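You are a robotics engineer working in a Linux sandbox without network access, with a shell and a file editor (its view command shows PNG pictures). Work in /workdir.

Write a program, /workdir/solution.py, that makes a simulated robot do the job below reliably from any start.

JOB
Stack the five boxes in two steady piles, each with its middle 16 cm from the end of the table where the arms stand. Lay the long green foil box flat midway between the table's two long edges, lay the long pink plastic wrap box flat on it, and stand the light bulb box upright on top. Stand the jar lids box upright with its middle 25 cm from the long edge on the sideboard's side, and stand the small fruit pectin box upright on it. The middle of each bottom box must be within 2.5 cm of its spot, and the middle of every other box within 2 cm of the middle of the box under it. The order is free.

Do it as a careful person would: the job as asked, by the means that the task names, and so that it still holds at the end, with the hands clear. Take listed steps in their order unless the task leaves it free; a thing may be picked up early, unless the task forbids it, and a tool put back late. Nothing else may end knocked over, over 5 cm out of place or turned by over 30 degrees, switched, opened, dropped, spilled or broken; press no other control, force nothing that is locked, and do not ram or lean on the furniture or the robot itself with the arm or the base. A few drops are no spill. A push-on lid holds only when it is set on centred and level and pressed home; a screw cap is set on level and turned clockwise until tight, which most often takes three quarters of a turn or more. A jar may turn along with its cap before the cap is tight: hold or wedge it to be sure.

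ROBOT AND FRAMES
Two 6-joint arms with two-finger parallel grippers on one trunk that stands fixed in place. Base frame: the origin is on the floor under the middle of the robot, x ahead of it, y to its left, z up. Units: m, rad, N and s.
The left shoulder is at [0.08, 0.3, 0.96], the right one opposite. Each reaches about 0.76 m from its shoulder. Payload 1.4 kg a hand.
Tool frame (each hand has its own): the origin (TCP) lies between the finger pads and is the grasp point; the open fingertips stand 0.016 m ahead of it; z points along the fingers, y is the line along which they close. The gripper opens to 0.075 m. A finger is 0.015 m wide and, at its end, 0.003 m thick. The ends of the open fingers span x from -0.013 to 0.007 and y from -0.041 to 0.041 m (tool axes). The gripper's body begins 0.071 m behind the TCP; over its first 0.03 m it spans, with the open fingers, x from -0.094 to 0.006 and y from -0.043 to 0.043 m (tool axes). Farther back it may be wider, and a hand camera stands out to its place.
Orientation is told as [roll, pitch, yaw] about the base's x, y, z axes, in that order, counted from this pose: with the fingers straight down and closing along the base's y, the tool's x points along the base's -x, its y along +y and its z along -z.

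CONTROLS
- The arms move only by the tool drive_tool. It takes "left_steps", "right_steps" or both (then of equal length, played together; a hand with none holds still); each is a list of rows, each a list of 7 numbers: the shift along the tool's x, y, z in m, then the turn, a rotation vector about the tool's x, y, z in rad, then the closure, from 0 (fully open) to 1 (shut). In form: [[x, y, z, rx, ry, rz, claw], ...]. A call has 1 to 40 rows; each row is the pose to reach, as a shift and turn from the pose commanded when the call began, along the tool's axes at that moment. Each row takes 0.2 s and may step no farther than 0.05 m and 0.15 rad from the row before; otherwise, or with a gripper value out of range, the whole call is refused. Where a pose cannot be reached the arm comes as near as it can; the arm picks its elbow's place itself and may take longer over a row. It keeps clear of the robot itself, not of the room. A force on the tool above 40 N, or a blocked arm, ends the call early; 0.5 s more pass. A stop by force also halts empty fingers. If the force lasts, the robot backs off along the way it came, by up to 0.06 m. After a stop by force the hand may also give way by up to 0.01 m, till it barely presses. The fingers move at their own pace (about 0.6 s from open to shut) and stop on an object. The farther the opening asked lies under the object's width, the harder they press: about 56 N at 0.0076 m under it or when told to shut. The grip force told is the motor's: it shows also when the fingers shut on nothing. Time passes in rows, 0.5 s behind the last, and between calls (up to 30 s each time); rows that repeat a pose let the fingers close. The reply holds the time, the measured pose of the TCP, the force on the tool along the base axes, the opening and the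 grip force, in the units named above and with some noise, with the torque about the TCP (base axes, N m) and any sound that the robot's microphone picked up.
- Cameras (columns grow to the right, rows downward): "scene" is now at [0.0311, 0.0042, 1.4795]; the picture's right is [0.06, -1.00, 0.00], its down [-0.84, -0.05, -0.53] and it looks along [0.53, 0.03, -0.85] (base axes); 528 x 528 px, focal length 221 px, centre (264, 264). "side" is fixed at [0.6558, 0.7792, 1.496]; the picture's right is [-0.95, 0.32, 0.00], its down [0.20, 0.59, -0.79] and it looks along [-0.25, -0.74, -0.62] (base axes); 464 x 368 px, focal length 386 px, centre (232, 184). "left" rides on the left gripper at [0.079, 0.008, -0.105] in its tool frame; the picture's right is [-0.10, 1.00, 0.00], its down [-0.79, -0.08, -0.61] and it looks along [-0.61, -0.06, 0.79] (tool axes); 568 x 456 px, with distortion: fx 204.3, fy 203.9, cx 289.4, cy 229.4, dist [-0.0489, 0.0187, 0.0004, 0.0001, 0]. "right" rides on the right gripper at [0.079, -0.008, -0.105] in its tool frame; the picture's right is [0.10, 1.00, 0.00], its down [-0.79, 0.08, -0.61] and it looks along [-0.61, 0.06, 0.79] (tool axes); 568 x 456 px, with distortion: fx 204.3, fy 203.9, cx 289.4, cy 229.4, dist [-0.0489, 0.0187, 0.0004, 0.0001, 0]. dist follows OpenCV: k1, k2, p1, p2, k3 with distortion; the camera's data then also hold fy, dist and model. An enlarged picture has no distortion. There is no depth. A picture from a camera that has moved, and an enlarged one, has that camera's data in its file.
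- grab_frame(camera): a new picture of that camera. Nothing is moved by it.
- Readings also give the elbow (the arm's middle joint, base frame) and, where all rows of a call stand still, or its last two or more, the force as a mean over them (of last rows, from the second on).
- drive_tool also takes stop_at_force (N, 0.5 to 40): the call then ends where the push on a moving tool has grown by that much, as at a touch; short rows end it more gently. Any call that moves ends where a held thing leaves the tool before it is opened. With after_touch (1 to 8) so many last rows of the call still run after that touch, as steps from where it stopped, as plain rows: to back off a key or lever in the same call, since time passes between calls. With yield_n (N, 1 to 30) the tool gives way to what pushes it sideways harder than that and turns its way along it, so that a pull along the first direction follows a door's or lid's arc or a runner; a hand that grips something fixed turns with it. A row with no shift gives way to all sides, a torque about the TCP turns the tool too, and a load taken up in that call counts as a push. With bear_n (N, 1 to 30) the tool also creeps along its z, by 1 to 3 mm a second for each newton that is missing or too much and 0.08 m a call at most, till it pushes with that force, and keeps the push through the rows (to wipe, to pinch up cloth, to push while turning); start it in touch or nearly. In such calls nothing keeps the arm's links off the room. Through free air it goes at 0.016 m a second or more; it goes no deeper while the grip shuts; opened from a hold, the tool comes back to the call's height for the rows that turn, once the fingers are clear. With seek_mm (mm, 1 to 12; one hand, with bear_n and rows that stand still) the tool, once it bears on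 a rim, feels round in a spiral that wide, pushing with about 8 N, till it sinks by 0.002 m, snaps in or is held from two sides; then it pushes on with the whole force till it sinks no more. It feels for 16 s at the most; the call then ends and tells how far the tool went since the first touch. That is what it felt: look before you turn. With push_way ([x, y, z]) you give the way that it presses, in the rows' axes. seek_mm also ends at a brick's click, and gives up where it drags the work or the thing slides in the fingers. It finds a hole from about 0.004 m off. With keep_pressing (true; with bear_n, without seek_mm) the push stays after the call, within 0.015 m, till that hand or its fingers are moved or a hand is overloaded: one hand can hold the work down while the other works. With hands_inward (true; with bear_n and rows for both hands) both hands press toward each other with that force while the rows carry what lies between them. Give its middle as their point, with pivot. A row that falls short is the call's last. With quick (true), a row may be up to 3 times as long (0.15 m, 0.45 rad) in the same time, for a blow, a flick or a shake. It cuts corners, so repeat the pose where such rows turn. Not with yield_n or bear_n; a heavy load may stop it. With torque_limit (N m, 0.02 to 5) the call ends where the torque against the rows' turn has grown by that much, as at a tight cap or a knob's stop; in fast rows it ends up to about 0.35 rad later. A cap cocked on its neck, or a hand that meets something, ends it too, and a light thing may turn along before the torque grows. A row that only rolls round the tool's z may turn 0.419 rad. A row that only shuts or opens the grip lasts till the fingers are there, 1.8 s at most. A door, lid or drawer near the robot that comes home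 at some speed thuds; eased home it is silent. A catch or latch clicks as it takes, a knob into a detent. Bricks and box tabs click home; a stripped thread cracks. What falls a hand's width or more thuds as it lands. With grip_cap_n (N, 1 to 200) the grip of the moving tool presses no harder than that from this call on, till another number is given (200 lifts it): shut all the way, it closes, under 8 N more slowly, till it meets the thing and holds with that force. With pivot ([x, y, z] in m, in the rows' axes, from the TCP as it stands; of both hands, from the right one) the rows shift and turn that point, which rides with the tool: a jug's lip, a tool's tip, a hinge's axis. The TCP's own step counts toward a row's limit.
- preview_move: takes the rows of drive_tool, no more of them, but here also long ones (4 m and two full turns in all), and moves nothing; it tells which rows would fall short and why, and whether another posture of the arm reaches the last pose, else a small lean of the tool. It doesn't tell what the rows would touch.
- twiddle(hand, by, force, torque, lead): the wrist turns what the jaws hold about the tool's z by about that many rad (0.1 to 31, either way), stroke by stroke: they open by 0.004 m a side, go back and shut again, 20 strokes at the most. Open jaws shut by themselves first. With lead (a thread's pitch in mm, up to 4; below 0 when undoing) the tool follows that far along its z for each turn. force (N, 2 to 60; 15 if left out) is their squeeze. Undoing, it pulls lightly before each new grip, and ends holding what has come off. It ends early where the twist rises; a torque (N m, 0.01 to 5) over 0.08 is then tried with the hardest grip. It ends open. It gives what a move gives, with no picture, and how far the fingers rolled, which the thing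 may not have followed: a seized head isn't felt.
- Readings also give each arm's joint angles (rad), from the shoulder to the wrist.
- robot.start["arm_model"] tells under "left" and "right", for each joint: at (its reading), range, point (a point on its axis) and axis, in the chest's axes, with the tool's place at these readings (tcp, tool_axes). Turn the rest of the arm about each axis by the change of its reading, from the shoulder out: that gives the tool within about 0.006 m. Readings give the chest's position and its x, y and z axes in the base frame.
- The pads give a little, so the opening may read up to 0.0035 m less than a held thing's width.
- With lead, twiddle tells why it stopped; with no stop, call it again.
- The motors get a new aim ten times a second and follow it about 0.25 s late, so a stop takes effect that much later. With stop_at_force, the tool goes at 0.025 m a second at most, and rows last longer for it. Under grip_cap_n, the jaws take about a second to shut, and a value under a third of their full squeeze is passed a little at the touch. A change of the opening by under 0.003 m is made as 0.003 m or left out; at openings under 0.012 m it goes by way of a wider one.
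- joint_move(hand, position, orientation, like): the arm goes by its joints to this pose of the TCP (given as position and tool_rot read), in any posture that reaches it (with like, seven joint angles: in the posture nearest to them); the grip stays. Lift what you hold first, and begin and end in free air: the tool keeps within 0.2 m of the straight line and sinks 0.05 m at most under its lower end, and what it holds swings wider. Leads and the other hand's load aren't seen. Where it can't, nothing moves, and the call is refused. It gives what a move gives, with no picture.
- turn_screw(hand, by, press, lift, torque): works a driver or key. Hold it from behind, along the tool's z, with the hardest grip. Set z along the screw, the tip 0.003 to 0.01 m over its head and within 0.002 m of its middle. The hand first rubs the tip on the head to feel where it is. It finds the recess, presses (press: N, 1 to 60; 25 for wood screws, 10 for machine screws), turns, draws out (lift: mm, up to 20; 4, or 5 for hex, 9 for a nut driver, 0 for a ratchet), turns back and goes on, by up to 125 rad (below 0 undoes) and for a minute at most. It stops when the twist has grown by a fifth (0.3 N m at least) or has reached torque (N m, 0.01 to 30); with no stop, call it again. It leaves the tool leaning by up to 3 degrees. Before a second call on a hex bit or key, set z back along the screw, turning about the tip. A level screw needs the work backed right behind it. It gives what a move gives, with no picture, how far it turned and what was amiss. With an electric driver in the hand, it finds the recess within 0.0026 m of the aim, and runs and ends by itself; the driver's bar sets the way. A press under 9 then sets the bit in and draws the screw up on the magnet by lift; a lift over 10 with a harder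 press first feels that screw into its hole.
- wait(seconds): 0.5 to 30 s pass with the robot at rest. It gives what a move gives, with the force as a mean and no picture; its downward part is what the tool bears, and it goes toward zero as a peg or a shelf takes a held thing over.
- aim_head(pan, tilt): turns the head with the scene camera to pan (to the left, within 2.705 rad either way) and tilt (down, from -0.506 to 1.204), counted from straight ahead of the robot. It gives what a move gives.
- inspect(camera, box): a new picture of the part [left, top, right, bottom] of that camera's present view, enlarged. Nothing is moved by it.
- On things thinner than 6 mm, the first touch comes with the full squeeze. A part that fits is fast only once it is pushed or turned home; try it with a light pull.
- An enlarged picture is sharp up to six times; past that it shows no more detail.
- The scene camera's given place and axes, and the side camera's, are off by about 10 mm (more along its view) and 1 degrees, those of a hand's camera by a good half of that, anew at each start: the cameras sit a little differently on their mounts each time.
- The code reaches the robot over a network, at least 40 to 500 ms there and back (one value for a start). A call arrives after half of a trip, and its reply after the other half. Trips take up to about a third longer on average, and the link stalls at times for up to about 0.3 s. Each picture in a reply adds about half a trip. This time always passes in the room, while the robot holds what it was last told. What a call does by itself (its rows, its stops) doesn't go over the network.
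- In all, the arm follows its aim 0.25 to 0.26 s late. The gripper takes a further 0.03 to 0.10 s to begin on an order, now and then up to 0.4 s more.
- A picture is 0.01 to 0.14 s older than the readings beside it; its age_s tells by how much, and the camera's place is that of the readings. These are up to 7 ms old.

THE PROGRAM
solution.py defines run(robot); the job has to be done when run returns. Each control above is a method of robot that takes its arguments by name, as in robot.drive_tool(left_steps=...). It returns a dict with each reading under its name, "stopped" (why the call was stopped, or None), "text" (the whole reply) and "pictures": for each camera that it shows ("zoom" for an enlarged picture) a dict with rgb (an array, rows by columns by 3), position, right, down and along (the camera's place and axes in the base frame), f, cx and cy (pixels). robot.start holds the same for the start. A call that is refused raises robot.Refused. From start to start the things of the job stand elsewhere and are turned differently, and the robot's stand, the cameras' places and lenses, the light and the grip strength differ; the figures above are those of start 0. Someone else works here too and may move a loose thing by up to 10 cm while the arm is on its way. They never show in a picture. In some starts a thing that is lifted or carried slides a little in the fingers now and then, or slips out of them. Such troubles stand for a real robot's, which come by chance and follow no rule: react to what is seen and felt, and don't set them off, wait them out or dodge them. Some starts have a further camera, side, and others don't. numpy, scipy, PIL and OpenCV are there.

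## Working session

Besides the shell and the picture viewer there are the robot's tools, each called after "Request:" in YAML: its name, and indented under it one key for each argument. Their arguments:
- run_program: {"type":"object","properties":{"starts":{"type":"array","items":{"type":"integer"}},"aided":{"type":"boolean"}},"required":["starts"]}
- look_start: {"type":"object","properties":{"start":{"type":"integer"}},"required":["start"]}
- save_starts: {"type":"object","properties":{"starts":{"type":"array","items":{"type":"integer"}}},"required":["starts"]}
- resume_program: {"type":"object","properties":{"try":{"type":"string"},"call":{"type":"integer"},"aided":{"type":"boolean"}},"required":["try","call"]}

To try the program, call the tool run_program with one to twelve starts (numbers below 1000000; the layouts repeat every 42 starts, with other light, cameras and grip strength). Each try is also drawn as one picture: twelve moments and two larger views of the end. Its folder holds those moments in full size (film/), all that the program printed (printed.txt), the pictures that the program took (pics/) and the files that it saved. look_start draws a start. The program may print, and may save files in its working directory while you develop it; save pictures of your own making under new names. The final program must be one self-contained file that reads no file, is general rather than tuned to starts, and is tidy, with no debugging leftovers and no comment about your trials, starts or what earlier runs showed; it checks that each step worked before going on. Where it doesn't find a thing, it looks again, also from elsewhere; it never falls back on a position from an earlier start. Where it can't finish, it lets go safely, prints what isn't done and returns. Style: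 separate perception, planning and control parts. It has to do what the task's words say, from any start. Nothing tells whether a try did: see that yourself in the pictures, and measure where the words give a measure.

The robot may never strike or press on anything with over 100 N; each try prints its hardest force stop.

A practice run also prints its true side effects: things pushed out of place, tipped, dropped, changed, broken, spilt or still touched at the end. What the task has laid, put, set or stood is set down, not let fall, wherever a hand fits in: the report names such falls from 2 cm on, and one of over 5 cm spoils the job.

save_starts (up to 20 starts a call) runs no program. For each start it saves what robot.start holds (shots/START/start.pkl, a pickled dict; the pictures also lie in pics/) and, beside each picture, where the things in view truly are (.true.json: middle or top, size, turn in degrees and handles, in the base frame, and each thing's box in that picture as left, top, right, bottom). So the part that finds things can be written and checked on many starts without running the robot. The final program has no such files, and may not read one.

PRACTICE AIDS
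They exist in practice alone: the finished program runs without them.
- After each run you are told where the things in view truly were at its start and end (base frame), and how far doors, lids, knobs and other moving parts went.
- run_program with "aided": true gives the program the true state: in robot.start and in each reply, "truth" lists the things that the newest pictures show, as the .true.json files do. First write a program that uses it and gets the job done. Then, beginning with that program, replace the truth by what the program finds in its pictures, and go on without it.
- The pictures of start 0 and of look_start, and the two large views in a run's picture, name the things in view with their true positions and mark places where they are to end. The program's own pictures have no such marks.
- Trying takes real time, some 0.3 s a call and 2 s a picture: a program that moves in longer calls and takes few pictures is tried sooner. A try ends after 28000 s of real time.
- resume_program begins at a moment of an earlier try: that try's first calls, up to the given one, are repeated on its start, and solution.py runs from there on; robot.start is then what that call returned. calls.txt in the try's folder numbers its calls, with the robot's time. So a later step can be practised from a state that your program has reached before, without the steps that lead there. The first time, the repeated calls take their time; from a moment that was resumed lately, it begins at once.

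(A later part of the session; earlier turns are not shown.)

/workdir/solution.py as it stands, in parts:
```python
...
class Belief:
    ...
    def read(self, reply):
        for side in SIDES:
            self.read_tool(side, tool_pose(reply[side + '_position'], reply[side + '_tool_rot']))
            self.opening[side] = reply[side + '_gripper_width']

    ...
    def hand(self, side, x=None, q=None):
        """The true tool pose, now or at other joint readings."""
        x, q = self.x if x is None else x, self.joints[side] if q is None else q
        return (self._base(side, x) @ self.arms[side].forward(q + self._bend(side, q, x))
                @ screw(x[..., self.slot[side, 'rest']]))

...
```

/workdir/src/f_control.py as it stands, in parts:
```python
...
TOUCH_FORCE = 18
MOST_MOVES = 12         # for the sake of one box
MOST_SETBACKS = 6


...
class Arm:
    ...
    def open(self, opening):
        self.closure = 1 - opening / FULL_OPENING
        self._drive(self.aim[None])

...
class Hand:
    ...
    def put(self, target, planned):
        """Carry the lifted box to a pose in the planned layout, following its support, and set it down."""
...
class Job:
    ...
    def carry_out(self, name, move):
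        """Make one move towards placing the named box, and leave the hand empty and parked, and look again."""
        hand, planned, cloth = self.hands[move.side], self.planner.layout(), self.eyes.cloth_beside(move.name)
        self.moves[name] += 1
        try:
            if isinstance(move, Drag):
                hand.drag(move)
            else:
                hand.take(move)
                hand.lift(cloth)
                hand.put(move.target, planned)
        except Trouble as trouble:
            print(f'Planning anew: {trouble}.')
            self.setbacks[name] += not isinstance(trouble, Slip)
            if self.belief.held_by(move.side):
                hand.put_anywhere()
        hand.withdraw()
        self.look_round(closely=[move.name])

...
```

View /workdir/v/m.png

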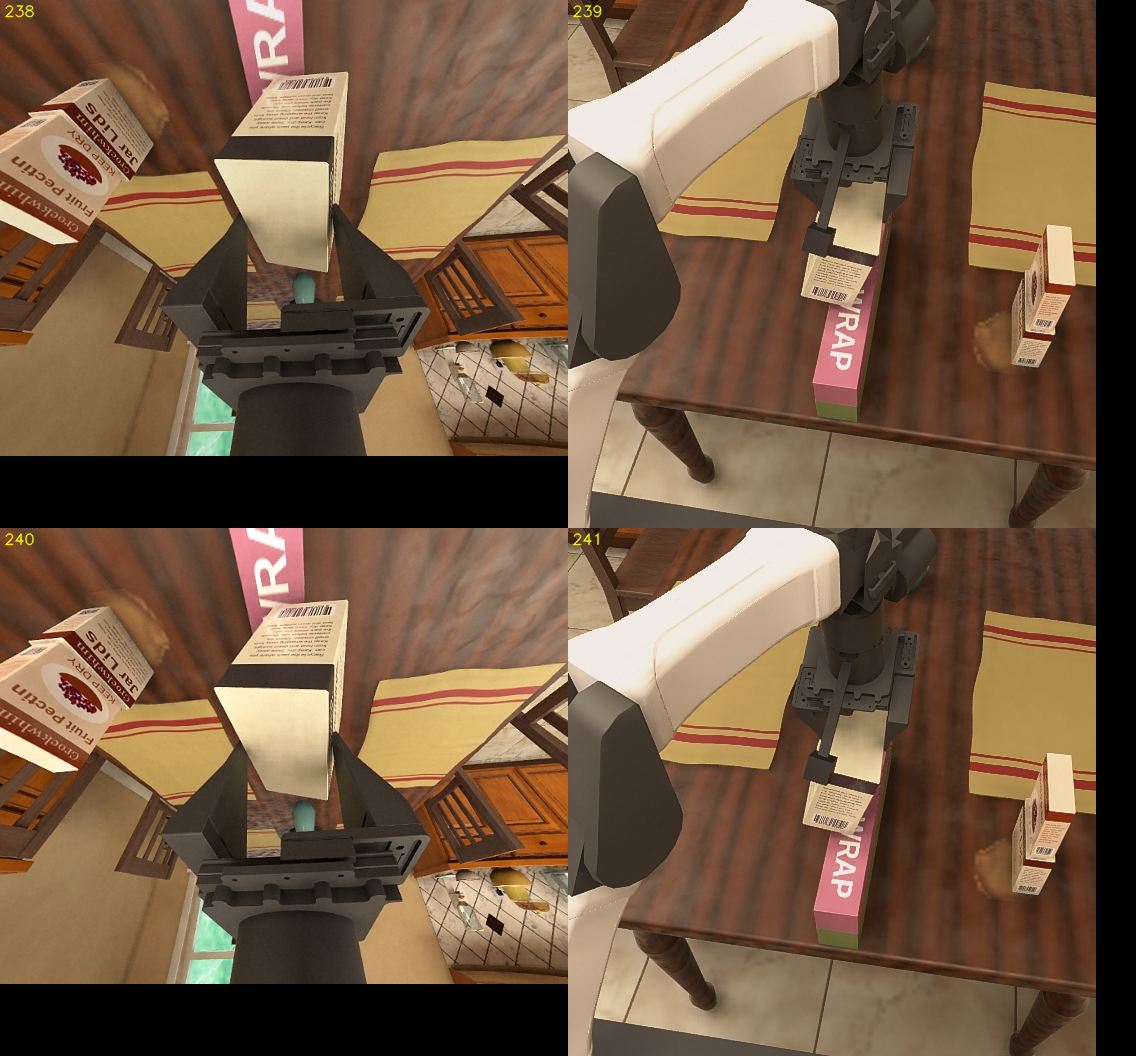

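```bash
cd /workdir; python3 - <<'E'
p='src/f_control.py'; s=open(p).read()
old="""                hand.put(move.target, planned)
        except Trouble as trouble:"""
new="""                hand.put(move.target, planned)
            self.setbacks[name] = 0
        except Trouble as trouble:"""
assert s.count(old)==1
s=s.replace(old,new).replace("MOST_SETBACKS = 6\n","MOST_SETBACKS = 7       # in a row\n").replace("MOST_MOVES = 12         # for","MOST_MOVES = 14         # for")
open(p,'w').write(s)
E
awk 'length>120' src/*.py; dev/build.sh final; cd dev; export OMP_NUM_THREADS=1 OPENBLAS_NUM_THREADS=1; python3 unused.py; python3 -m pyflakes ../solution.py 2>&1 | head; cat ../src/b_outline.py
```

```text
s_ea49596b
unused run
python3.13: No module named pyflakes


# ======================================================================================
# Perception
# ======================================================================================

GREEN, PINK, CREAM, WOOD, GREY, CLOTH = range(6)
PAINT = {'foil': GREEN, 'wrap': PINK, 'bulbs': CREAM, 'lids': CREAM, 'pectin': CREAM, 'table': WOOD}
BAND = 0.19     # share of a cream box's height that its dark band takes, at the top
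SHADE = 75      # brightness under which an edge may well not show


def paints(rgb):
    """How well each pixel fits each paint, from 0 to 1, by the logarithms of red and blue over green."""
    def above(value, width):
        return np.clip(0.5 + value / (2 * width), 0, 1)

    c = np.log(cv2.GaussianBlur(rgb, (0, 0), 0.7) + 6)
    red, blue, light = c[..., 0] - c[..., 1], c[..., 2] - c[..., 1], c[..., 1]
    shade = above(4.5 - light, 0.25)
    green = (above(0.055 + 0.13 * shade * above(-0.6 - blue, 0.1) - red, 0.04)
             * above(-0.2 - blue, 0.1) * above(light - 3.4, 0.2))
    pink = np.maximum(above(red - 0.12, 0.06) * above(blue - 0.02 + 0.2 * above(red - 0.5, 0.15), 0.04),
                      above(red - 0.42, 0.05) * above(blue + 0.75 * red - 0.14, 0.04) * above(0.85 - red, 0.1))
    cream = (above(0.29 + 0.1 * (1 - shade) - red, 0.05) * above(red + 0.07, 0.04) * above(blue + 0.47, 0.06)
             * above(light - 4.55, 0.15) * (1 - pink))
    wood = above(red - 0.15, 0.05) * above(red + blue + 0.08, 0.05) * above(4.9 - light, 0.2) * (1 - pink)
    grey = above(4.55 - light, 0.2) * above(0.3 - red, 0.1)
    cloth = above(red - 0.06, 0.04) * above(-0.25 - red - blue, 0.05) * above(light - 4.2, 0.15)
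    return np.dstack([green, pink * above(light - 3.3, 0.2), cream, wood, grey, cloth])


def sample(image, pixels):
    """Interpolated values of an image of up to four channels."""
    flat = pixels.reshape(len(pixels), -1, 2).astype(np.float32)
    values = cv2.remap(image, flat[..., 0], flat[..., 1], cv2.INTER_LINEAR)
    return values.reshape(pixels.shape[:-1] + image.shape[2:])


def camera_pose(picture):
    return pose(orthonormal(np.array([picture[k] for k in ('right', 'down', 'along')]).T), picture['position'])


def white_balance(camera, picture):
    """Gains that undo a camera's colour cast, from the robot's own grey in its picture: shelf or wrist."""
    view = View(camera, picture)
    if camera == 'scene':
        shelf = np.stack(grid(np.linspace(0.02, 0.12, 10), np.linspace(-0.18, 0.18, 30), (0.89,)), axis=1)
        pixels, usual = view.pixels(apply(inv(camera_pose(picture)), shelf)), (80.5, 73.0, 65.5)
    else:
        pixels, usual = view.centre + np.stack(grid(range(-25, 26, 2), range(160, 211, 2)), axis=1), (55.0, 46.5, 39.5)
    gains = usual / np.maximum(np.median(view.lookup(view.rgb, pixels), axis=0), 1)
    return np.clip(gains / gains[1], 0.6, 1.6) * np.clip(gains[1] ** 0.5, 0.75, 1.35)


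class View:
    """A picture without distortion or colour cast, its paints, and a mask of the pixels that count."""

    def __init__(self, camera, picture, gains=np.ones(3)):
        self.camera, self.f = camera, picture['f']
        self.centre = np.array([picture['cx'], picture['cy']]) - 0.5
        rgb = np.minimum(picture['rgb'] * gains, 255 * gains.min()).astype(np.float32)
        self.valid = np.ones(rgb.shape[:2], np.float32)
        if 'dist' in picture:
            lens, pinhole = (np.array([[self.f, 0, self.centre[0]], [0, fy, self.centre[1]], [0, 0, 1]])
                             for fy in (picture['fy'], self.f))
            rgb, self.valid = (cv2.undistort(image, lens, np.array(picture['dist'], float), None, pinhole)
                               for image in (rgb, self.valid))
        self.rgb = cv2.GaussianBlur(rgb, (0, 0), 0.6)
        self.paints, self.pairs = paints(rgb), {}

    def pixels(self, points):
        """Where points in the camera's frame show."""
        return points[..., :2] / np.maximum(points[..., 2:], 1e-3) * self.f + self.centre

    def lookup(self, image, pixels):
        height, width = self.valid.shape
        return image[np.clip(pixels[..., 1] + 0.5, 0, height - 1).astype(int),
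                     np.clip(pixels[..., 0] + 0.5, 0, width - 1).astype(int)]

    def cover(self, centres, radii):
        """Take the convex hull of some balls out of the pixels that count."""
        ring = turn(2, np.arange(8) * np.pi / 4)[:, :, 0]
        points = (centres[:, None] + radii[:, None, None] * ring).reshape(-1, 3)
        points = points[points[:, 2] > 0.01]
        if len(points):
            hull = cv2.convexHull(np.clip(self.pixels(points), -5000, 5000).astype(np.int32))
            cv2.fillConvexPoly(self.valid, hull, 0)

    def own_and_foreign(self, paint):
        """A paint, and the paints that rule it out."""
        if paint not in self.pairs:
            foreign = self.paints[..., [other for other in (GREEN, PINK, WOOD) if other != paint]]
            self.pairs[paint] = np.dstack([self.paints[..., paint], foreign.max(axis=2)])
        return self.pairs[paint]

    def blurred(self, paint, sigma):
        def blur(image):
            return cv2.GaussianBlur(image, (0, 0), sigma, borderType=cv2.BORDER_CONSTANT)
        return blur(self.paints[..., paint] * self.valid) / (blur(self.valid) + 1e-3)

    def slopes(self, paint, sigma):
        """The gradient of a paint, of length one on a sharp border."""
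        down, right = np.gradient(self.blurred(paint, sigma))
        slopes = np.dstack([right, down]) * (2.5 * sigma * self.valid[..., None])
        slopes[[0, -1]] = slopes[:, [0, -1]] = 0
        return slopes


class Outline:
    """Short pieces of the borders of a thing's painted faces, in the thing's frame."""

    def __init__(self, borders, paint, spacing):
        """A border: its ends, its face's normal and width, the way out of that face,
        and whether the next face has the same paint."""
        pieces = []
        for start, end, face, width, out, joined in borders:
            count = int(np.ceil(norm(end - start) / spacing))
            along = (end - start) / count
            pieces += [(start + along * (i + 0.5), along, face, width, out, joined) for i in range(count)]
        self.point, self.along, self.face, self.width, self.out, self.joined = map(np.array, zip(*pieces))
        self.paint = paint

    @classmethod
    def of_box(cls, name):
        half = HALF[name] - (0.002 * (1 - UP) if name == 'table' else 0.0003)      # edges are rounded
        basis, banded, borders = np.eye(3), PAINT[name] == CREAM, []
        for a, side_a, b, side_b in zip(*grid(range(3), (-1, 1), range(3), (-1, 1))):
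            if a == b:
                continue
            low, high = -half, half - (2 * half[2] * BAND * UP if banded and a != 2 else 0)
            start, end = low.copy(), high.copy()
            start[a] = end[a] = side_a * half[a]
            start[b] = end[b] = high[b] if side_b > 0 else low[b]
            at_top = (a, side_a) == (2, 1) or (b, side_b) == (2, 1)
            borders.append((start, end, side_a * basis[a], high[b] - low[b], side_b * basis[b],
                            not (banded and at_top)))
        return cls(borders, PAINT[name], 0.02 if name == 'table' else 0.006)

    @classmethod
    def of_fingers(cls):
        borders = []
        for side in (1, -1):
            rim = (FINGER_RIM + [0, FULL_OPENING / 2, 0]) * [1, side, 1]
            towards_camera = unit(np.array([0.08, 0, -0.105]) - rim.mean(axis=0))
            for start, end in zip(rim, rim[1:]):
                out = side * unit(np.cross(end - start, towards_camera))
                borders.append((start, end, towards_camera, 0.02, out, False))
        return cls(borders, GREY, 0.002)


# An open finger's rim as its camera sees it, with y counted from its pad.
FINGER_RIM = np.array([(0.007, 0.0138, -0.03), (0.007, 0.0066, -0.0129), (0.007, 0.0018, 0.0142),
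                       (0.0046, 0.0, 0.0166), (-0.008, 0.0, 0.0156), (-0.0363, 0.0, -0.025)])
OUTLINES = {name: Outline.of_box(name) for name in SIZES} | {'fingers': Outline.of_fingers()}


def hidden(points, T, half):
    """Which points, given in the camera's frame, lie behind a box."""
    origin, rays = place(inv(T)), points @ axes(T)
    rays = np.where(np.abs(rays) < 1e-9, 1e-9, rays)
    a, b = (-half - origin) / rays, (half - origin) / rays
    near, far = np.minimum(a, b).max(axis=-1), np.maximum(a, b).min(axis=-1)
    return (near < far) & (near < 0.995) & (far > 0)


class Trace:
    """The pieces of an outline that a view should show; all poses are in the camera's frame."""

    def __init__(self, view, name, poses):
        outline, T = OUTLINES[name], poses[name]
        X, R = apply(T, outline.point), axes(T)
        pixels = view.pixels(X)
        along = view.pixels(X + outline.along @ R.T / 2) - view.pixels(X - outline.along @ R.T / 2)
        normal = unit(along[:, ::-1] * [1, -1])
        outward = np.sum(normal * (pixels - view.pixels(X - outline.out @ R.T * 0.002)), axis=1) / 0.002
        keep = ((np.sum(X * (outline.face @ R.T), axis=1) < 0) & (X[:, 2] > 0.04)
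                & (np.abs(outward) * outline.width > 2))
        faint = np.abs(outward) * outline.width < 5      # on a face seen edge-on, or before the same paint
        for other, U in poses.items():
            if other not in (name, 'table'):
                keep &= ~hidden(X, U, HALF[other])
                faint |= PAINT[other] == outline.paint and hidden(20 * X, U, HALF[other])
        under_hand = (outline.paint == CREAM) & (outline.face[:, 2] > 0) & (X[:, 2] < 0.2)
        if under_hand.any():      # the far half of such a top lies in the hand's shadow
            keep &= ~under_hand | (X[:, 2] < apply(T, HALF[name] * UP[None])[0, 2])
        self.paint, self.pose, self.faint = outline.paint, T, faint[keep]
        self.tolerance = np.maximum(1.5, 0.0007 * view.f / X[keep, 2])
        self.point, self.pixels = outline.point[keep], pixels[keep]
        self.normal, self.length = (normal * np.sign(outward)[:, None])[keep], norm(along)[keep]
        self.crease = (outline.joined & (np.sum(X * (outline.out @ R.T), axis=1) < 0))[keep]
        self.lengthwise = ((np.abs(unit(outline.along)[:, 0]) > 0.5) & ~under_hand)[keep]

    def jacobian(self, view):
        """How far each piece moves along its normal, in pixels, for a twist of the thing."""
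        X = apply(self.pose, self.point)
        depthwise = -np.sum(self.normal * X[:, :2], axis=1, keepdims=True) / X[:, 2:]
        shift = (np.hstack([self.normal, depthwise]) * view.f / X[:, 2:]) @ axes(self.pose)
        return np.hstack([shift, np.cross(self.point, shift)])

    def edges(self, view, reach):
        """For each piece: the offset of the best edge near it, its strength, and how well it is in view."""
        if not len(self.point):
            return np.zeros(0), np.zeros(0), np.zeros(0)
        steps = np.arange(-reach - 4.0, reach + 5.0)
        tangent = self.normal[:, ::-1] * [-1, 1]
        at = (self.pixels[:, None, None] + self.normal[:, None, None] * steps[:, None, None]
              + tangent[:, None, None] * np.array([[-1.5], [0], [1.5]]))
        colour = sample(view.rgb, at).mean(axis=2)
        paint, foreign = sample(view.own_and_foreign(self.paint), at).mean(axis=2).transpose(2, 0, 1)
        valid = sample(view.valid, at).min(axis=2) > 0.9
        valid = valid[:, 2:-6] & valid[:, 6:-2]
        change = norm(colour[:, 2:] - colour[:, :-2])
        before, here, after = change[:, 2:-4], change[:, 3:-3], change[:, 4:-2]
        likely = paint if self.paint == WOOD else np.maximum(paint, 0.4 * (1 - foreign))      # in shade or glare
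        inside = np.maximum(likely[:, 2:-6], likely[:, 1:-7])
        outside = np.minimum(paint[:, 6:-2], paint[:, 7:-1])
        fit = inside * np.select([self.crease[:, None], self.faint[:, None]], [0.5 * outside, 0.5], 1 - 0.7 * outside)
        strength = (here / (here + 25) * fit * valid * (here >= before) * (here > after)
                    * np.exp(-0.5 * (steps[4:-4] / reach) ** 2))
        best = np.arange(len(strength)), strength.argmax(axis=1)
        fine = (before - after)[best] / np.minimum((before - 2 * here + after)[best], -1e-6) / 2
        strength = np.where(strength[best] > 0.1, strength[best], 0)
        in_shade = (strength == 0) & (colour[:, reach + 2:reach + 7].max(axis=(1, 2)) < SHADE)
        in_view = valid[:, reach] * np.where(in_shade | self.faint, 0.25, 1)
        return steps[4:-4][best[1]] + fine * (strength > 0), strength, in_view


@dataclass
class Sighting:
    """What one picture says about one thing."""
    fitted: np.ndarray      # its likeliest pose in the camera's frame
    pose: np.ndarray        # the same by this picture alone
    cov: np.ndarray
    seen: float             # pixels of outline that should show
    matched: float          # and those that do
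    share: float            # their share among the lengthwise edges or among the others, whichever is less

    @property
    def good(self):
        return self.seen > 40 and self.share > 0.55

    @property
    def sure(self):
        return self.seen > 150 and self.share > 0.66

    @property
    def missed(self):
        return self.seen > 100 and self.share < 0.4


def search(view, poses, spread, rng):
    """Twists that bring the outlines near their paints' borders, from coarse to fine."""
    mean, cov, weight = np.zeros(len(spread)), spread, np.linalg.inv(spread)
    for _ in range(9):
        moved = dict(zip(poses, np.array(list(poses.values())) @ screw(mean.reshape(-1, 6))))
        traces = [Trace(view, name, moved) for name in poses]
        draws = rng.multivariate_normal(mean, cov, 500, method='eigh')
        draws[0] = mean
        twists = draws.reshape(len(draws), -1, 6)
        strays = np.concatenate([((twists[:40, k] - twists[0, k]) @ trace.jacobian(view).T).std(axis=0)
                                 [view.lookup(view.valid, trace.pixels) > 0] for k, trace in enumerate(traces)])
        if not len(strays) or np.percentile(strays, 70) < 1.5:
            break
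        sigma = np.clip(0.6 * np.percentile(strays, 70), 2, 12)
        slopes = {paint: view.slopes(paint, sigma) for paint in {trace.paint for trace in traces}}
        score = -np.sum(draws @ weight * draws, axis=1) / 2
        for k, (T, trace) in enumerate(zip(poses.values(), traces)):
            rim = ~trace.crease
            found = view.lookup(slopes[trace.paint], view.pixels(apply(T @ screw(twists[:, k]), trace.point[rim])))
            score -= np.einsum('mni,ni,n->m', found, trace.normal[rim], np.sqrt(np.minimum(trace.length[rim], 9)) / 2)
        best = draws[np.argsort(-score)[:25]]
        mean, cov = best.mean(axis=0), 0.2 * cov + 1.1 * np.cov(best.T)
    return mean


def track(view, poses, spread, rng, others=None):
    """Fit outlines to a view. spread is the joint covariance of the poses' twists."""
    z, weight = search(view, poses, spread, rng), np.linalg.inv(spread)
    for reach in (6, 4, 3, 2, 2):
        moved = dict(zip(poses, np.array(list(poses.values())) @ screw(z.reshape(-1, 6))))
        traces = [Trace(view, name, (others or {}) | moved) for name in poses]
        found = [(trace.jacobian(view), *trace.edges(view, reach)) for trace in traces]
        step = np.zeros_like(z)
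        for _ in range(4):
            normals, pulls = [], []
            for trace, (J, offset, strength, _), twist in zip(traces, found, step.reshape(-1, 6)):
                trust = strength * np.minimum(trace.length / 6, 1) / (1 + ((offset - J @ twist) / (0.35 * reach)) ** 2)
                normals.append(J.T @ (J * trust[:, None]))
                pulls.append(J.T @ (offset * trust))
            step = np.linalg.solve(block_diag(*normals) + weight, np.concatenate(pulls) - weight @ z)
        z = z + step
    sightings = {}
    for name, trace, (J, offset, strength, in_view), twist, H, pull in zip(
            poses, traces, found, step.reshape(-1, 6), normals, pulls):
        length = np.minimum(trace.length, 12) * in_view * ~trace.crease
        hit = (strength > 0) & (np.abs(offset - J @ twist) < trace.tolerance)
        benefit = 8 + 0.02 * length.sum()
        share = min((length[part] @ hit[part] + benefit) / (length[part].sum() + benefit)
                    for part in (trace.lengthwise, ~trace.lengthwise))
        cov = np.linalg.inv(H + np.diag([1e3] * 3 + [10] * 3))
        depth = np.append(0.003 * place(trace.pose) @ axes(trace.pose), np.zeros(3))
        sightings[name] = Sighting(
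            trace.pose @ screw(twist), trace.pose @ screw(twist + cov @ (pull - H @ twist)),
            4 * cov + np.outer(depth, depth) + np.diag([0.0004] * 3 + [0.003] * 3) ** 2,
            length.sum(), length @ hit, share)
    return sightings


def contrast(view, name, poses, depth=0.007):
    """For many guessed poses of a thing: how much more of its paint lies inside its outline than outside."""
    outline = OUTLINES[name]
    point, face, out, joined = (a[::3] for a in (outline.point, outline.face, outline.out, outline.joined))
    sigma = max(1.0, 0.6 * depth * view.f / np.median(place(poses)[:, 2]))
    paint = view.blurred(outline.paint, sigma)
    own = paint - sum(view.blurred(other, sigma) for other in (GREEN, PINK) if other != outline.paint)
    scores = []
    for part in np.array_split(poses, len(poses) // 2000 + 1):
        eye = place(inv(part))
        shown = eye @ face.T > np.sum(point * face, axis=1)
        crease = joined & (eye @ out.T > np.sum(point * out, axis=1))
        inner, outer = (view.pixels(apply(part, point + way * depth * out)) for way in (-1, 1))
        shown = shown * view.lookup(view.valid, outer)
        inside, outside = view.lookup(own, inner), view.lookup(paint, outer)
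        score = np.where(crease, 0.3 * inside, inside - outside)
        scores.append(np.sum(score * shown, axis=1) / (shown.sum(axis=1) + 0.15 * len(point)))
    return np.concatenate(scores)
```

Request:
run_program:
  starts: [110,111,112,113,114,115,116,117,118,119,120,121]
  aided: false

```text
start 110: the program ran to its end; ended at 496 s after 288 calls; force stops 0; side effects: none; picture: runs/036_start110/film.png
truly, at the start (base frame, m): box of aluminum foil middle [0.652, -0.098, 0.788], turned 94.0 degrees; box of plastic wrap middle [0.581, 0.049, 0.785], turned 90.0 degrees; box of light bulbs middle [0.609, 0.371, 0.817], turned 90.0 degrees; box of jar lids middle [0.524, -0.308, 0.805], turned 90.0 degrees; box of fruit pectin middle [0.442, -0.245, 0.81], turned 180.0 degrees
truly, at the end (base frame, m): box of aluminum foil middle [0.561, 0.051, 0.785], turned 90.0 degrees; box of plastic wrap middle [0.562, 0.051, 0.835], turned 90.0 degrees; box of light bulbs middle [0.562, 0.052, 0.917], turned 0.0 degrees; box of jar lids middle [0.559, -0.18, 0.805], turned 180.0 degrees; box of fruit pectin middle [0.558, -0.18, 0.9], turned 180.0 degrees
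Planning anew: the bulbs box slipped out of the fingers.
Both piles stand.

start 111: the program ran to its end; ended at 580 s after 267 calls; force stops 0; side effects: none; picture: runs/036_start111/film.png
truly, at the start (base frame, m): box of aluminum foil middle [0.485, -0.054, 0.785], turned 90.0 degrees; box of plastic wrap middle [0.566, 0.045, 0.785], turned 90.0 degrees; box of light bulbs middle [0.514, 0.334, 0.817], turned 90.0 degrees; box of jar lids middle [0.573, -0.336, 0.805], turned 90.0 degrees; box of fruit pectin middle [0.396, -0.307, 0.81], turned 180.0 degrees; woven placemat middle [0.819, 0.35, 0.762], its own corners [[1.034, 0.192, 0.762], [1.037, 0.492, 0.762], [0.614, 0.501, 0.762], [0.611, 0.201, 0.764]], 100% lying open; woven placemat middle [0.819, -0.25, 0.762], its own corners [[1.034, -0.408, 0.763], [1.037, -0.107, 0.763], [0.614, -0.099, 0.762], [0.611, -0.399, 0.763]], 100% lying open
truly, at the end (base frame, m): box of aluminum foil middle [0.511, 0.05, 0.785], turned 90.0 degrees; box of plastic wrap middle [0.51, 0.05, 0.835], turned 90.0 degrees; box of light bulbs middle [0.506, 0.052, 0.917], turned 0.0 degrees; box of jar lids middle [0.511, -0.179, 0.805], turned -180.0 degrees; box of fruit pectin middle [0.512, -0.178, 0.9], turned -179.0 degrees
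Both piles stand.

start 112: the program ran to its end; ended at 388 s after 225 calls; force stops 0; side effects: none; picture: runs/036_start112/film.png
truly, at the start (base frame, m): box of aluminum foil middle [0.475, 0.011, 0.785], turned 90.0 degrees; box of plastic wrap middle [0.46, 0.184, 0.785], turned 90.0 degrees; box of light bulbs middle [0.389, 0.325, 0.817], turned 90.0 degrees; box of jar lids middle [0.504, -0.282, 0.805], turned 90.0 degrees; box of fruit pectin middle [0.371, -0.234, 0.81], turned 180.0 degrees
truly, at the end (base frame, m): box of aluminum foil middle [0.46, 0.1, 0.785], turned 90.0 degrees; box of plastic wrap middle [0.459, 0.099, 0.835], turned 90.0 degrees; box of light bulbs middle [0.457, 0.098, 0.917], turned -1.0 degrees; box of jar lids middle [0.46, -0.131, 0.805], turned 0.0 degrees; box of fruit pectin middle [0.459, -0.131, 0.9], turned -180.0 degrees
Both piles stand.

start 113: the program ran to its end; ended at 478 s after 272 calls; force stops 0; side effects: none; picture: runs/036_start113/film.png
truly, at the start (base frame, m): box of aluminum foil middle [0.654, -0.098, 0.788], turned 94.0 degrees; box of plastic wrap middle [0.554, 0.112, 0.785], turned 90.0 degrees; box of light bulbs middle [0.505, 0.415, 0.817], turned 90.0 degrees; box of jar lids middle [0.579, -0.376, 0.805], turned 90.0 degrees; box of fruit pectin middle [0.439, -0.295, 0.81], turned -180.0 degrees
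truly, at the end (base frame, m): box of aluminum foil middle [0.561, 0.051, 0.785], turned 90.0 degrees; box of plastic wrap middle [0.561, 0.052, 0.835], turned 90.0 degrees; box of light bulbs middle [0.56, 0.052, 0.917], turned 0.0 degrees; box of jar lids middle [0.56, -0.179, 0.805], turned -180.0 degrees; box of fruit pectin middle [0.561, -0.178, 0.9], turned 180.0 degrees
Both piles stand.

start 114: the program ran to its end; ended at 590 s after 374 calls; force stops 0; side effects: none; picture: runs/036_start114/film.png
truly, at the start (base frame, m): box of aluminum foil middle [0.514, 0.004, 0.786], turned 91.0 degrees; box of plastic wrap middle [0.652, 0.178, 0.785], turned 90.0 degrees; box of light bulbs middle [0.603, 0.494, 0.817], turned 90.0 degrees; box of jar lids middle [0.606, -0.275, 0.805], turned 90.0 degrees; box of fruit pectin middle [0.463, -0.087, 0.81], turned 180.0 degrees
truly, at the end (base frame, m): box of aluminum foil middle [0.561, 0.149, 0.785], turned 90.0 degrees; box of plastic wrap middle [0.562, 0.149, 0.835], turned 90.0 degrees; box of light bulbs middle [0.564, 0.147, 0.917], turned 0.0 degrees; box of jar lids middle [0.562, -0.078, 0.805], turned -1.0 degrees; box of fruit pectin middle [0.562, -0.075, 0.9], turned 180.0 degrees
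Planning anew: the foil box has slid too far in the fingers.
Both piles stand.

start 115: the program ran to its end; ended at 490 s after 265 calls; force stops 0; side effects: none; picture: runs/036_start115/film.png
truly, at the start (base frame, m): box of aluminum foil middle [0.474, -0.033, 0.787], turned 89.0 degrees; box of plastic wrap middle [0.522, 0.139, 0.785], turned 90.0 degrees; box of light bulbs middle [0.433, 0.403, 0.817], turned 90.0 degrees; box of jar lids middle [0.566, -0.258, 0.805], turned 90.0 degrees; box of fruit pectin middle [0.438, -0.169, 0.81], turned 180.0 degrees
truly, at the end (base frame, m): box of aluminum foil middle [0.51, 0.15, 0.785], turned 90.0 degrees; box of plastic wrap middle [0.511, 0.15, 0.835], turned 90.0 degrees; box of light bulbs middle [0.509, 0.15, 0.917], turned 0.0 degrees; box of jar lids middle [0.509, -0.08, 0.805], turned 0.0 degrees; box of fruit pectin middle [0.508, -0.08, 0.9], turned -179.0 degrees
Both piles stand.

start 116: the program ran to its end; ended at 554 s after 345 calls; force stops 0; side effects: none; picture: runs/036_start116/film.png
truly, at the start (base frame, m): box of aluminum foil middle [0.526, 0.073, 0.785], turned 90.0 degrees; box of plastic wrap middle [0.56, 0.2, 0.785], turned 90.0 degrees; box of light bulbs middle [0.553, 0.472, 0.817], turned 90.0 degrees; box of jar lids middle [0.418, -0.259, 0.805], turned 90.0 degrees; box of fruit pectin middle [0.388, -0.049, 0.81], turned -180.0 degrees
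truly, at the end (base frame, m): box of aluminum foil middle [0.51, 0.149, 0.785], turned 90.0 degrees; box of plastic wrap middle [0.51, 0.149, 0.835], turned 90.0 degrees; box of light bulbs middle [0.509, 0.149, 0.917], turned 0.0 degrees; box of jar lids middle [0.51, -0.078, 0.805], turned 0.0 degrees; box of fruit pectin middle [0.511, -0.078, 0.9], turned -180.0 degrees
Planning anew: the pectin box has slid too far in the fingers.
Planning anew: the bulbs box has slid too far in the fingers.
Planning anew: the bulbs box has slid too far in the fingers.
Both piles stand.

start 117: the program ran to its end; ended at 476 s after 256 calls; force stops 0; side effects: none; picture: runs/036_start117/film.png
truly, at the start (base frame, m): box of aluminum foil middle [0.447, -0.092, 0.787], turned 91.0 degrees; box of plastic wrap middle [0.442, 0.043, 0.785], turned 90.0 degrees; box of light bulbs middle [0.495, 0.428, 0.817], turned 90.0 degrees; box of jar lids middle [0.376, -0.242, 0.805], turned 90.0 degrees; box of fruit pectin middle [0.336, -0.347, 0.81], turned -180.0 degrees; woven placemat middle [0.769, -0.25, 0.762], its own corners [[0.984, -0.408, 0.763], [0.987, -0.107, 0.763], [0.564, -0.099, 0.762], [0.561, -0.399, 0.763]], 100% lying open; woven placemat middle [0.769, 0.35, 0.762], its own corners [[0.984, 0.192, 0.762], [0.987, 0.492, 0.762], [0.564, 0.501, 0.762], [0.561, 0.201, 0.764]], 100% lying open
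truly, at the end (base frame, m): box of aluminum foil middle [0.461, 0.051, 0.785], turned 90.0 degrees; box of plastic wrap middle [0.462, 0.051, 0.835], turned 90.0 degrees; box of light bulbs middle [0.46, 0.052, 0.917], turned 0.0 degrees; box of jar lids middle [0.461, -0.18, 0.805], turned 0.0 degrees; box of fruit pectin middle [0.462, -0.179, 0.9], turned -180.0 degrees
Both piles stand.

start 118: the program ran to its end; ended at 541 s after 328 calls; force stops 0; side effects: none; picture: runs/036_start118/film.png
truly, at the start (base frame, m): box of aluminum foil middle [0.642, -0.018, 0.785], turned 95.0 degrees; box of plastic wrap middle [0.515, 0.114, 0.785], turned 90.0 degrees; box of light bulbs middle [0.584, 0.394, 0.817], turned 90.0 degrees; box of jar lids middle [0.562, -0.282, 0.805], turned 90.0 degrees; box of fruit pectin middle [0.444, -0.097, 0.81], turned 180.0 degrees
truly, at the end (base frame, m): box of aluminum foil middle [0.562, 0.099, 0.785], turned 90.0 degrees; box of plastic wrap middle [0.562, 0.099, 0.835], turned 90.0 degrees; box of light bulbs middle [0.563, 0.097, 0.917], turned 0.0 degrees; box of jar lids middle [0.562, -0.13, 0.805], turned -180.0 degrees; box of fruit pectin middle [0.561, -0.131, 0.9], turned -180.0 degrees
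Planning anew: the wrap box has been moved.
Both piles stand.

start 119: the program ran to its end; ended at 387 s after 227 calls; force stops 0; side effects: none; picture: runs/036_start119/film.png
truly, at the start (base frame, m): box of aluminum foil middle [0.585, -0.034, 0.785], turned 90.0 degrees; box of plastic wrap middle [0.533, 0.161, 0.785], turned 90.0 degrees; box of light bulbs middle [0.509, 0.416, 0.817], turned 90.0 degrees; box of jar lids middle [0.376, -0.228, 0.805], turned 90.0 degrees; box of fruit pectin middle [0.33, -0.353, 0.81], turned 180.0 degrees
truly, at the end (base frame, m): box of aluminum foil middle [0.459, 0.051, 0.785], turned 90.0 degrees; box of plastic wrap middle [0.459, 0.052, 0.835], turned 90.0 degrees; box of light bulbs middle [0.458, 0.052, 0.917], turned 0.0 degrees; box of jar lids middle [0.458, -0.18, 0.805], turned 0.0 degrees; box of fruit pectin middle [0.457, -0.181, 0.9], turned -179.0 degrees
Both piles stand.

start 120: the program ran to its end; ended at 416 s after 247 calls; force stops 0; side effects: none; picture: runs/036_start120/film.png
truly, at the start (base frame, m): box of aluminum foil middle [0.477, 0.034, 0.785], turned 90.0 degrees; box of plastic wrap middle [0.578, 0.242, 0.785], turned 90.0 degrees; box of light bulbs middle [0.495, 0.512, 0.817], turned 90.0 degrees; box of jar lids middle [0.432, -0.264, 0.805], turned 90.0 degrees; box of fruit pectin middle [0.396, -0.089, 0.81], turned 180.0 degrees
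truly, at the end (base frame, m): box of aluminum foil middle [0.511, 0.151, 0.785], turned 90.0 degrees; box of plastic wrap middle [0.512, 0.15, 0.835], turned 90.0 degrees; box of light bulbs middle [0.51, 0.15, 0.917], turned 0.0 degrees; box of jar lids middle [0.51, -0.077, 0.805], turned 180.0 degrees; box of fruit pectin middle [0.51, -0.076, 0.9], turned -180.0 degrees
Planning anew: the wrap box slipped out of the fingers.
Both piles stand.

start 121: the program ran to its end; ended at 440 s after 226 calls; force stops 0; side effects: none; picture: runs/036_start121/film.png
truly, at the start (base frame, m): box of aluminum foil middle [0.476, -0.076, 0.786], turned 91.0 degrees; box of plastic wrap middle [0.556, 0.138, 0.785], turned 90.0 degrees; box of light bulbs middle [0.444, 0.299, 0.817], turned 90.0 degrees; box of jar lids middle [0.42, -0.262, 0.805], turned 90.0 degrees; box of fruit pectin middle [0.395, -0.178, 0.81], turned 180.0 degrees
truly, at the end (base frame, m): box of aluminum foil middle [0.511, 0.05, 0.785], turned 90.0 degrees; box of plastic wrap middle [0.511, 0.051, 0.835], turned 90.0 degrees; box of light bulbs middle [0.509, 0.052, 0.917], turned 0.0 degrees; box of jar lids middle [0.51, -0.178, 0.805], turned -180.0 degrees; box of fruit pectin middle [0.511, -0.177, 0.9], turned -180.0 degrees
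Both piles stand.
```

```bash
cd /workdir; cat > dev/judge.py <<'E'
"""judge.py < rows: start foil(x y z) wrap bulbs lids pectin"""
import sys,numpy as np
for line in sys.stdin:
    if not line.strip(): continue
    s,*v=line.split(); f,w,b,l,p=np.array(v,float).reshape(5,3)
    end=min((.30,.35,.40),key=lambda e:abs(e+.16-f[0])); yc=min((.05,.10,.15),key=lambda y:abs(y-f[1]))
    d=lambda a,c:1000*np.hypot(a[0]-c[0],a[1]-c[1])
    z=np.abs(np.array([f[2],w[2],b[2],l[2],p[2]])-[.785,.835,.917,.805,.9]).max()*1000
    print(s,'foil %.0f lids %.0f | wrap %.0f bulbs %.0f pectin %.0f | z %.0f mm'%(d(f,(end+.16,yc)),d(l,(end+.16,yc-.23)),d(w,f),d(b,w),d(p,l),z))
E
python3 dev/judge.py <<'E'
110 .561 .051 .785 .562 .051 .835 .562 .052 .917 .559 -.18 .805 .558 -.18 .9
111 .511 .05 .785 .51 .05 .835 .506 .052 .917 .511 -.179 .805 .512 -.178 .9
112 .46 .1 .785 .459 .099 .835 .457 .098 .917 .46 -.131 .805 .459 -.131 .9
113 .561 .051 .785 .561 .052 .835 .56 .052 .917 .56 -.179 .805 .561 -.178 .9
114 .561 .149 .785 .562 .149 .835 .564 .147 .917 .562 -.078 .805 .562 -.075 .9
115 .51 .15 .785 .511 .15 .835 .509 .15 .917 .509 -.08 .805 .508 -.08 .9
116 .51 .149 .785 .51 .149 .835 .509 .149 .917 .51 -.078 .805 .511 -.078 .9
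117 .461 .051 .785 .462 .051 .835 .46 .052 .917 .461 -.18 .805 .462 -.179 .9
118 .562 .099 .785 .562 .099 .835 .563 .097 .917 .562 -.13 .805 .561 -.131 .9
119 .459 .051 .785 .459 .052 .835 .458 .052 .917 .458 -.18 .805 .457 -.181 .9
120 .511 .151 .785 .512 .15 .835 .51 .15 .917 .51 -.077 .805 .51 -.076 .9
121 .511 .05 .785 .511 .051 .835 .509 .052 .917 .51 -.178 .805 .511 -.177 .9
E
```

```text
110 foil 1 lids 1 | wrap 1 bulbs 1 pectin 1 | z 0 mm
111 foil 1 lids 1 | wrap 1 bulbs 4 pectin 1 | z 0 mm
112 foil 0 lids 1 | wrap 1 bulbs 2 pectin 1 | z 0 mm
113 foil 1 lids 1 | wrap 1 bulbs 1 pectin 1 | z 0 mm
114 foil 1 lids 3 | wrap 1 bulbs 3 pectin 3 | z 0 mm
115 foil 0 lids 1 | wrap 1 bulbs 2 pectin 1 | z 0 mm
116 foil 1 lids 2 | wrap 0 bulbs 1 pectin 1 | z 0 mm
117 foil 1 lids 1 | wrap 1 bulbs 2 pectin 1 | z 0 mm
118 foil 2 lids 2 | wrap 0 bulbs 2 pectin 1 | z 0 mm
119 foil 1 lids 2 | wrap 1 bulbs 1 pectin 1 | z 0 mm
120 foil 1 lids 3 | wrap 1 bulbs 2 pectin 1 | z 0 mm
121 foil 1 lids 2 | wrap 1 bulbs 2 pectin 1 | z 0 mm
```

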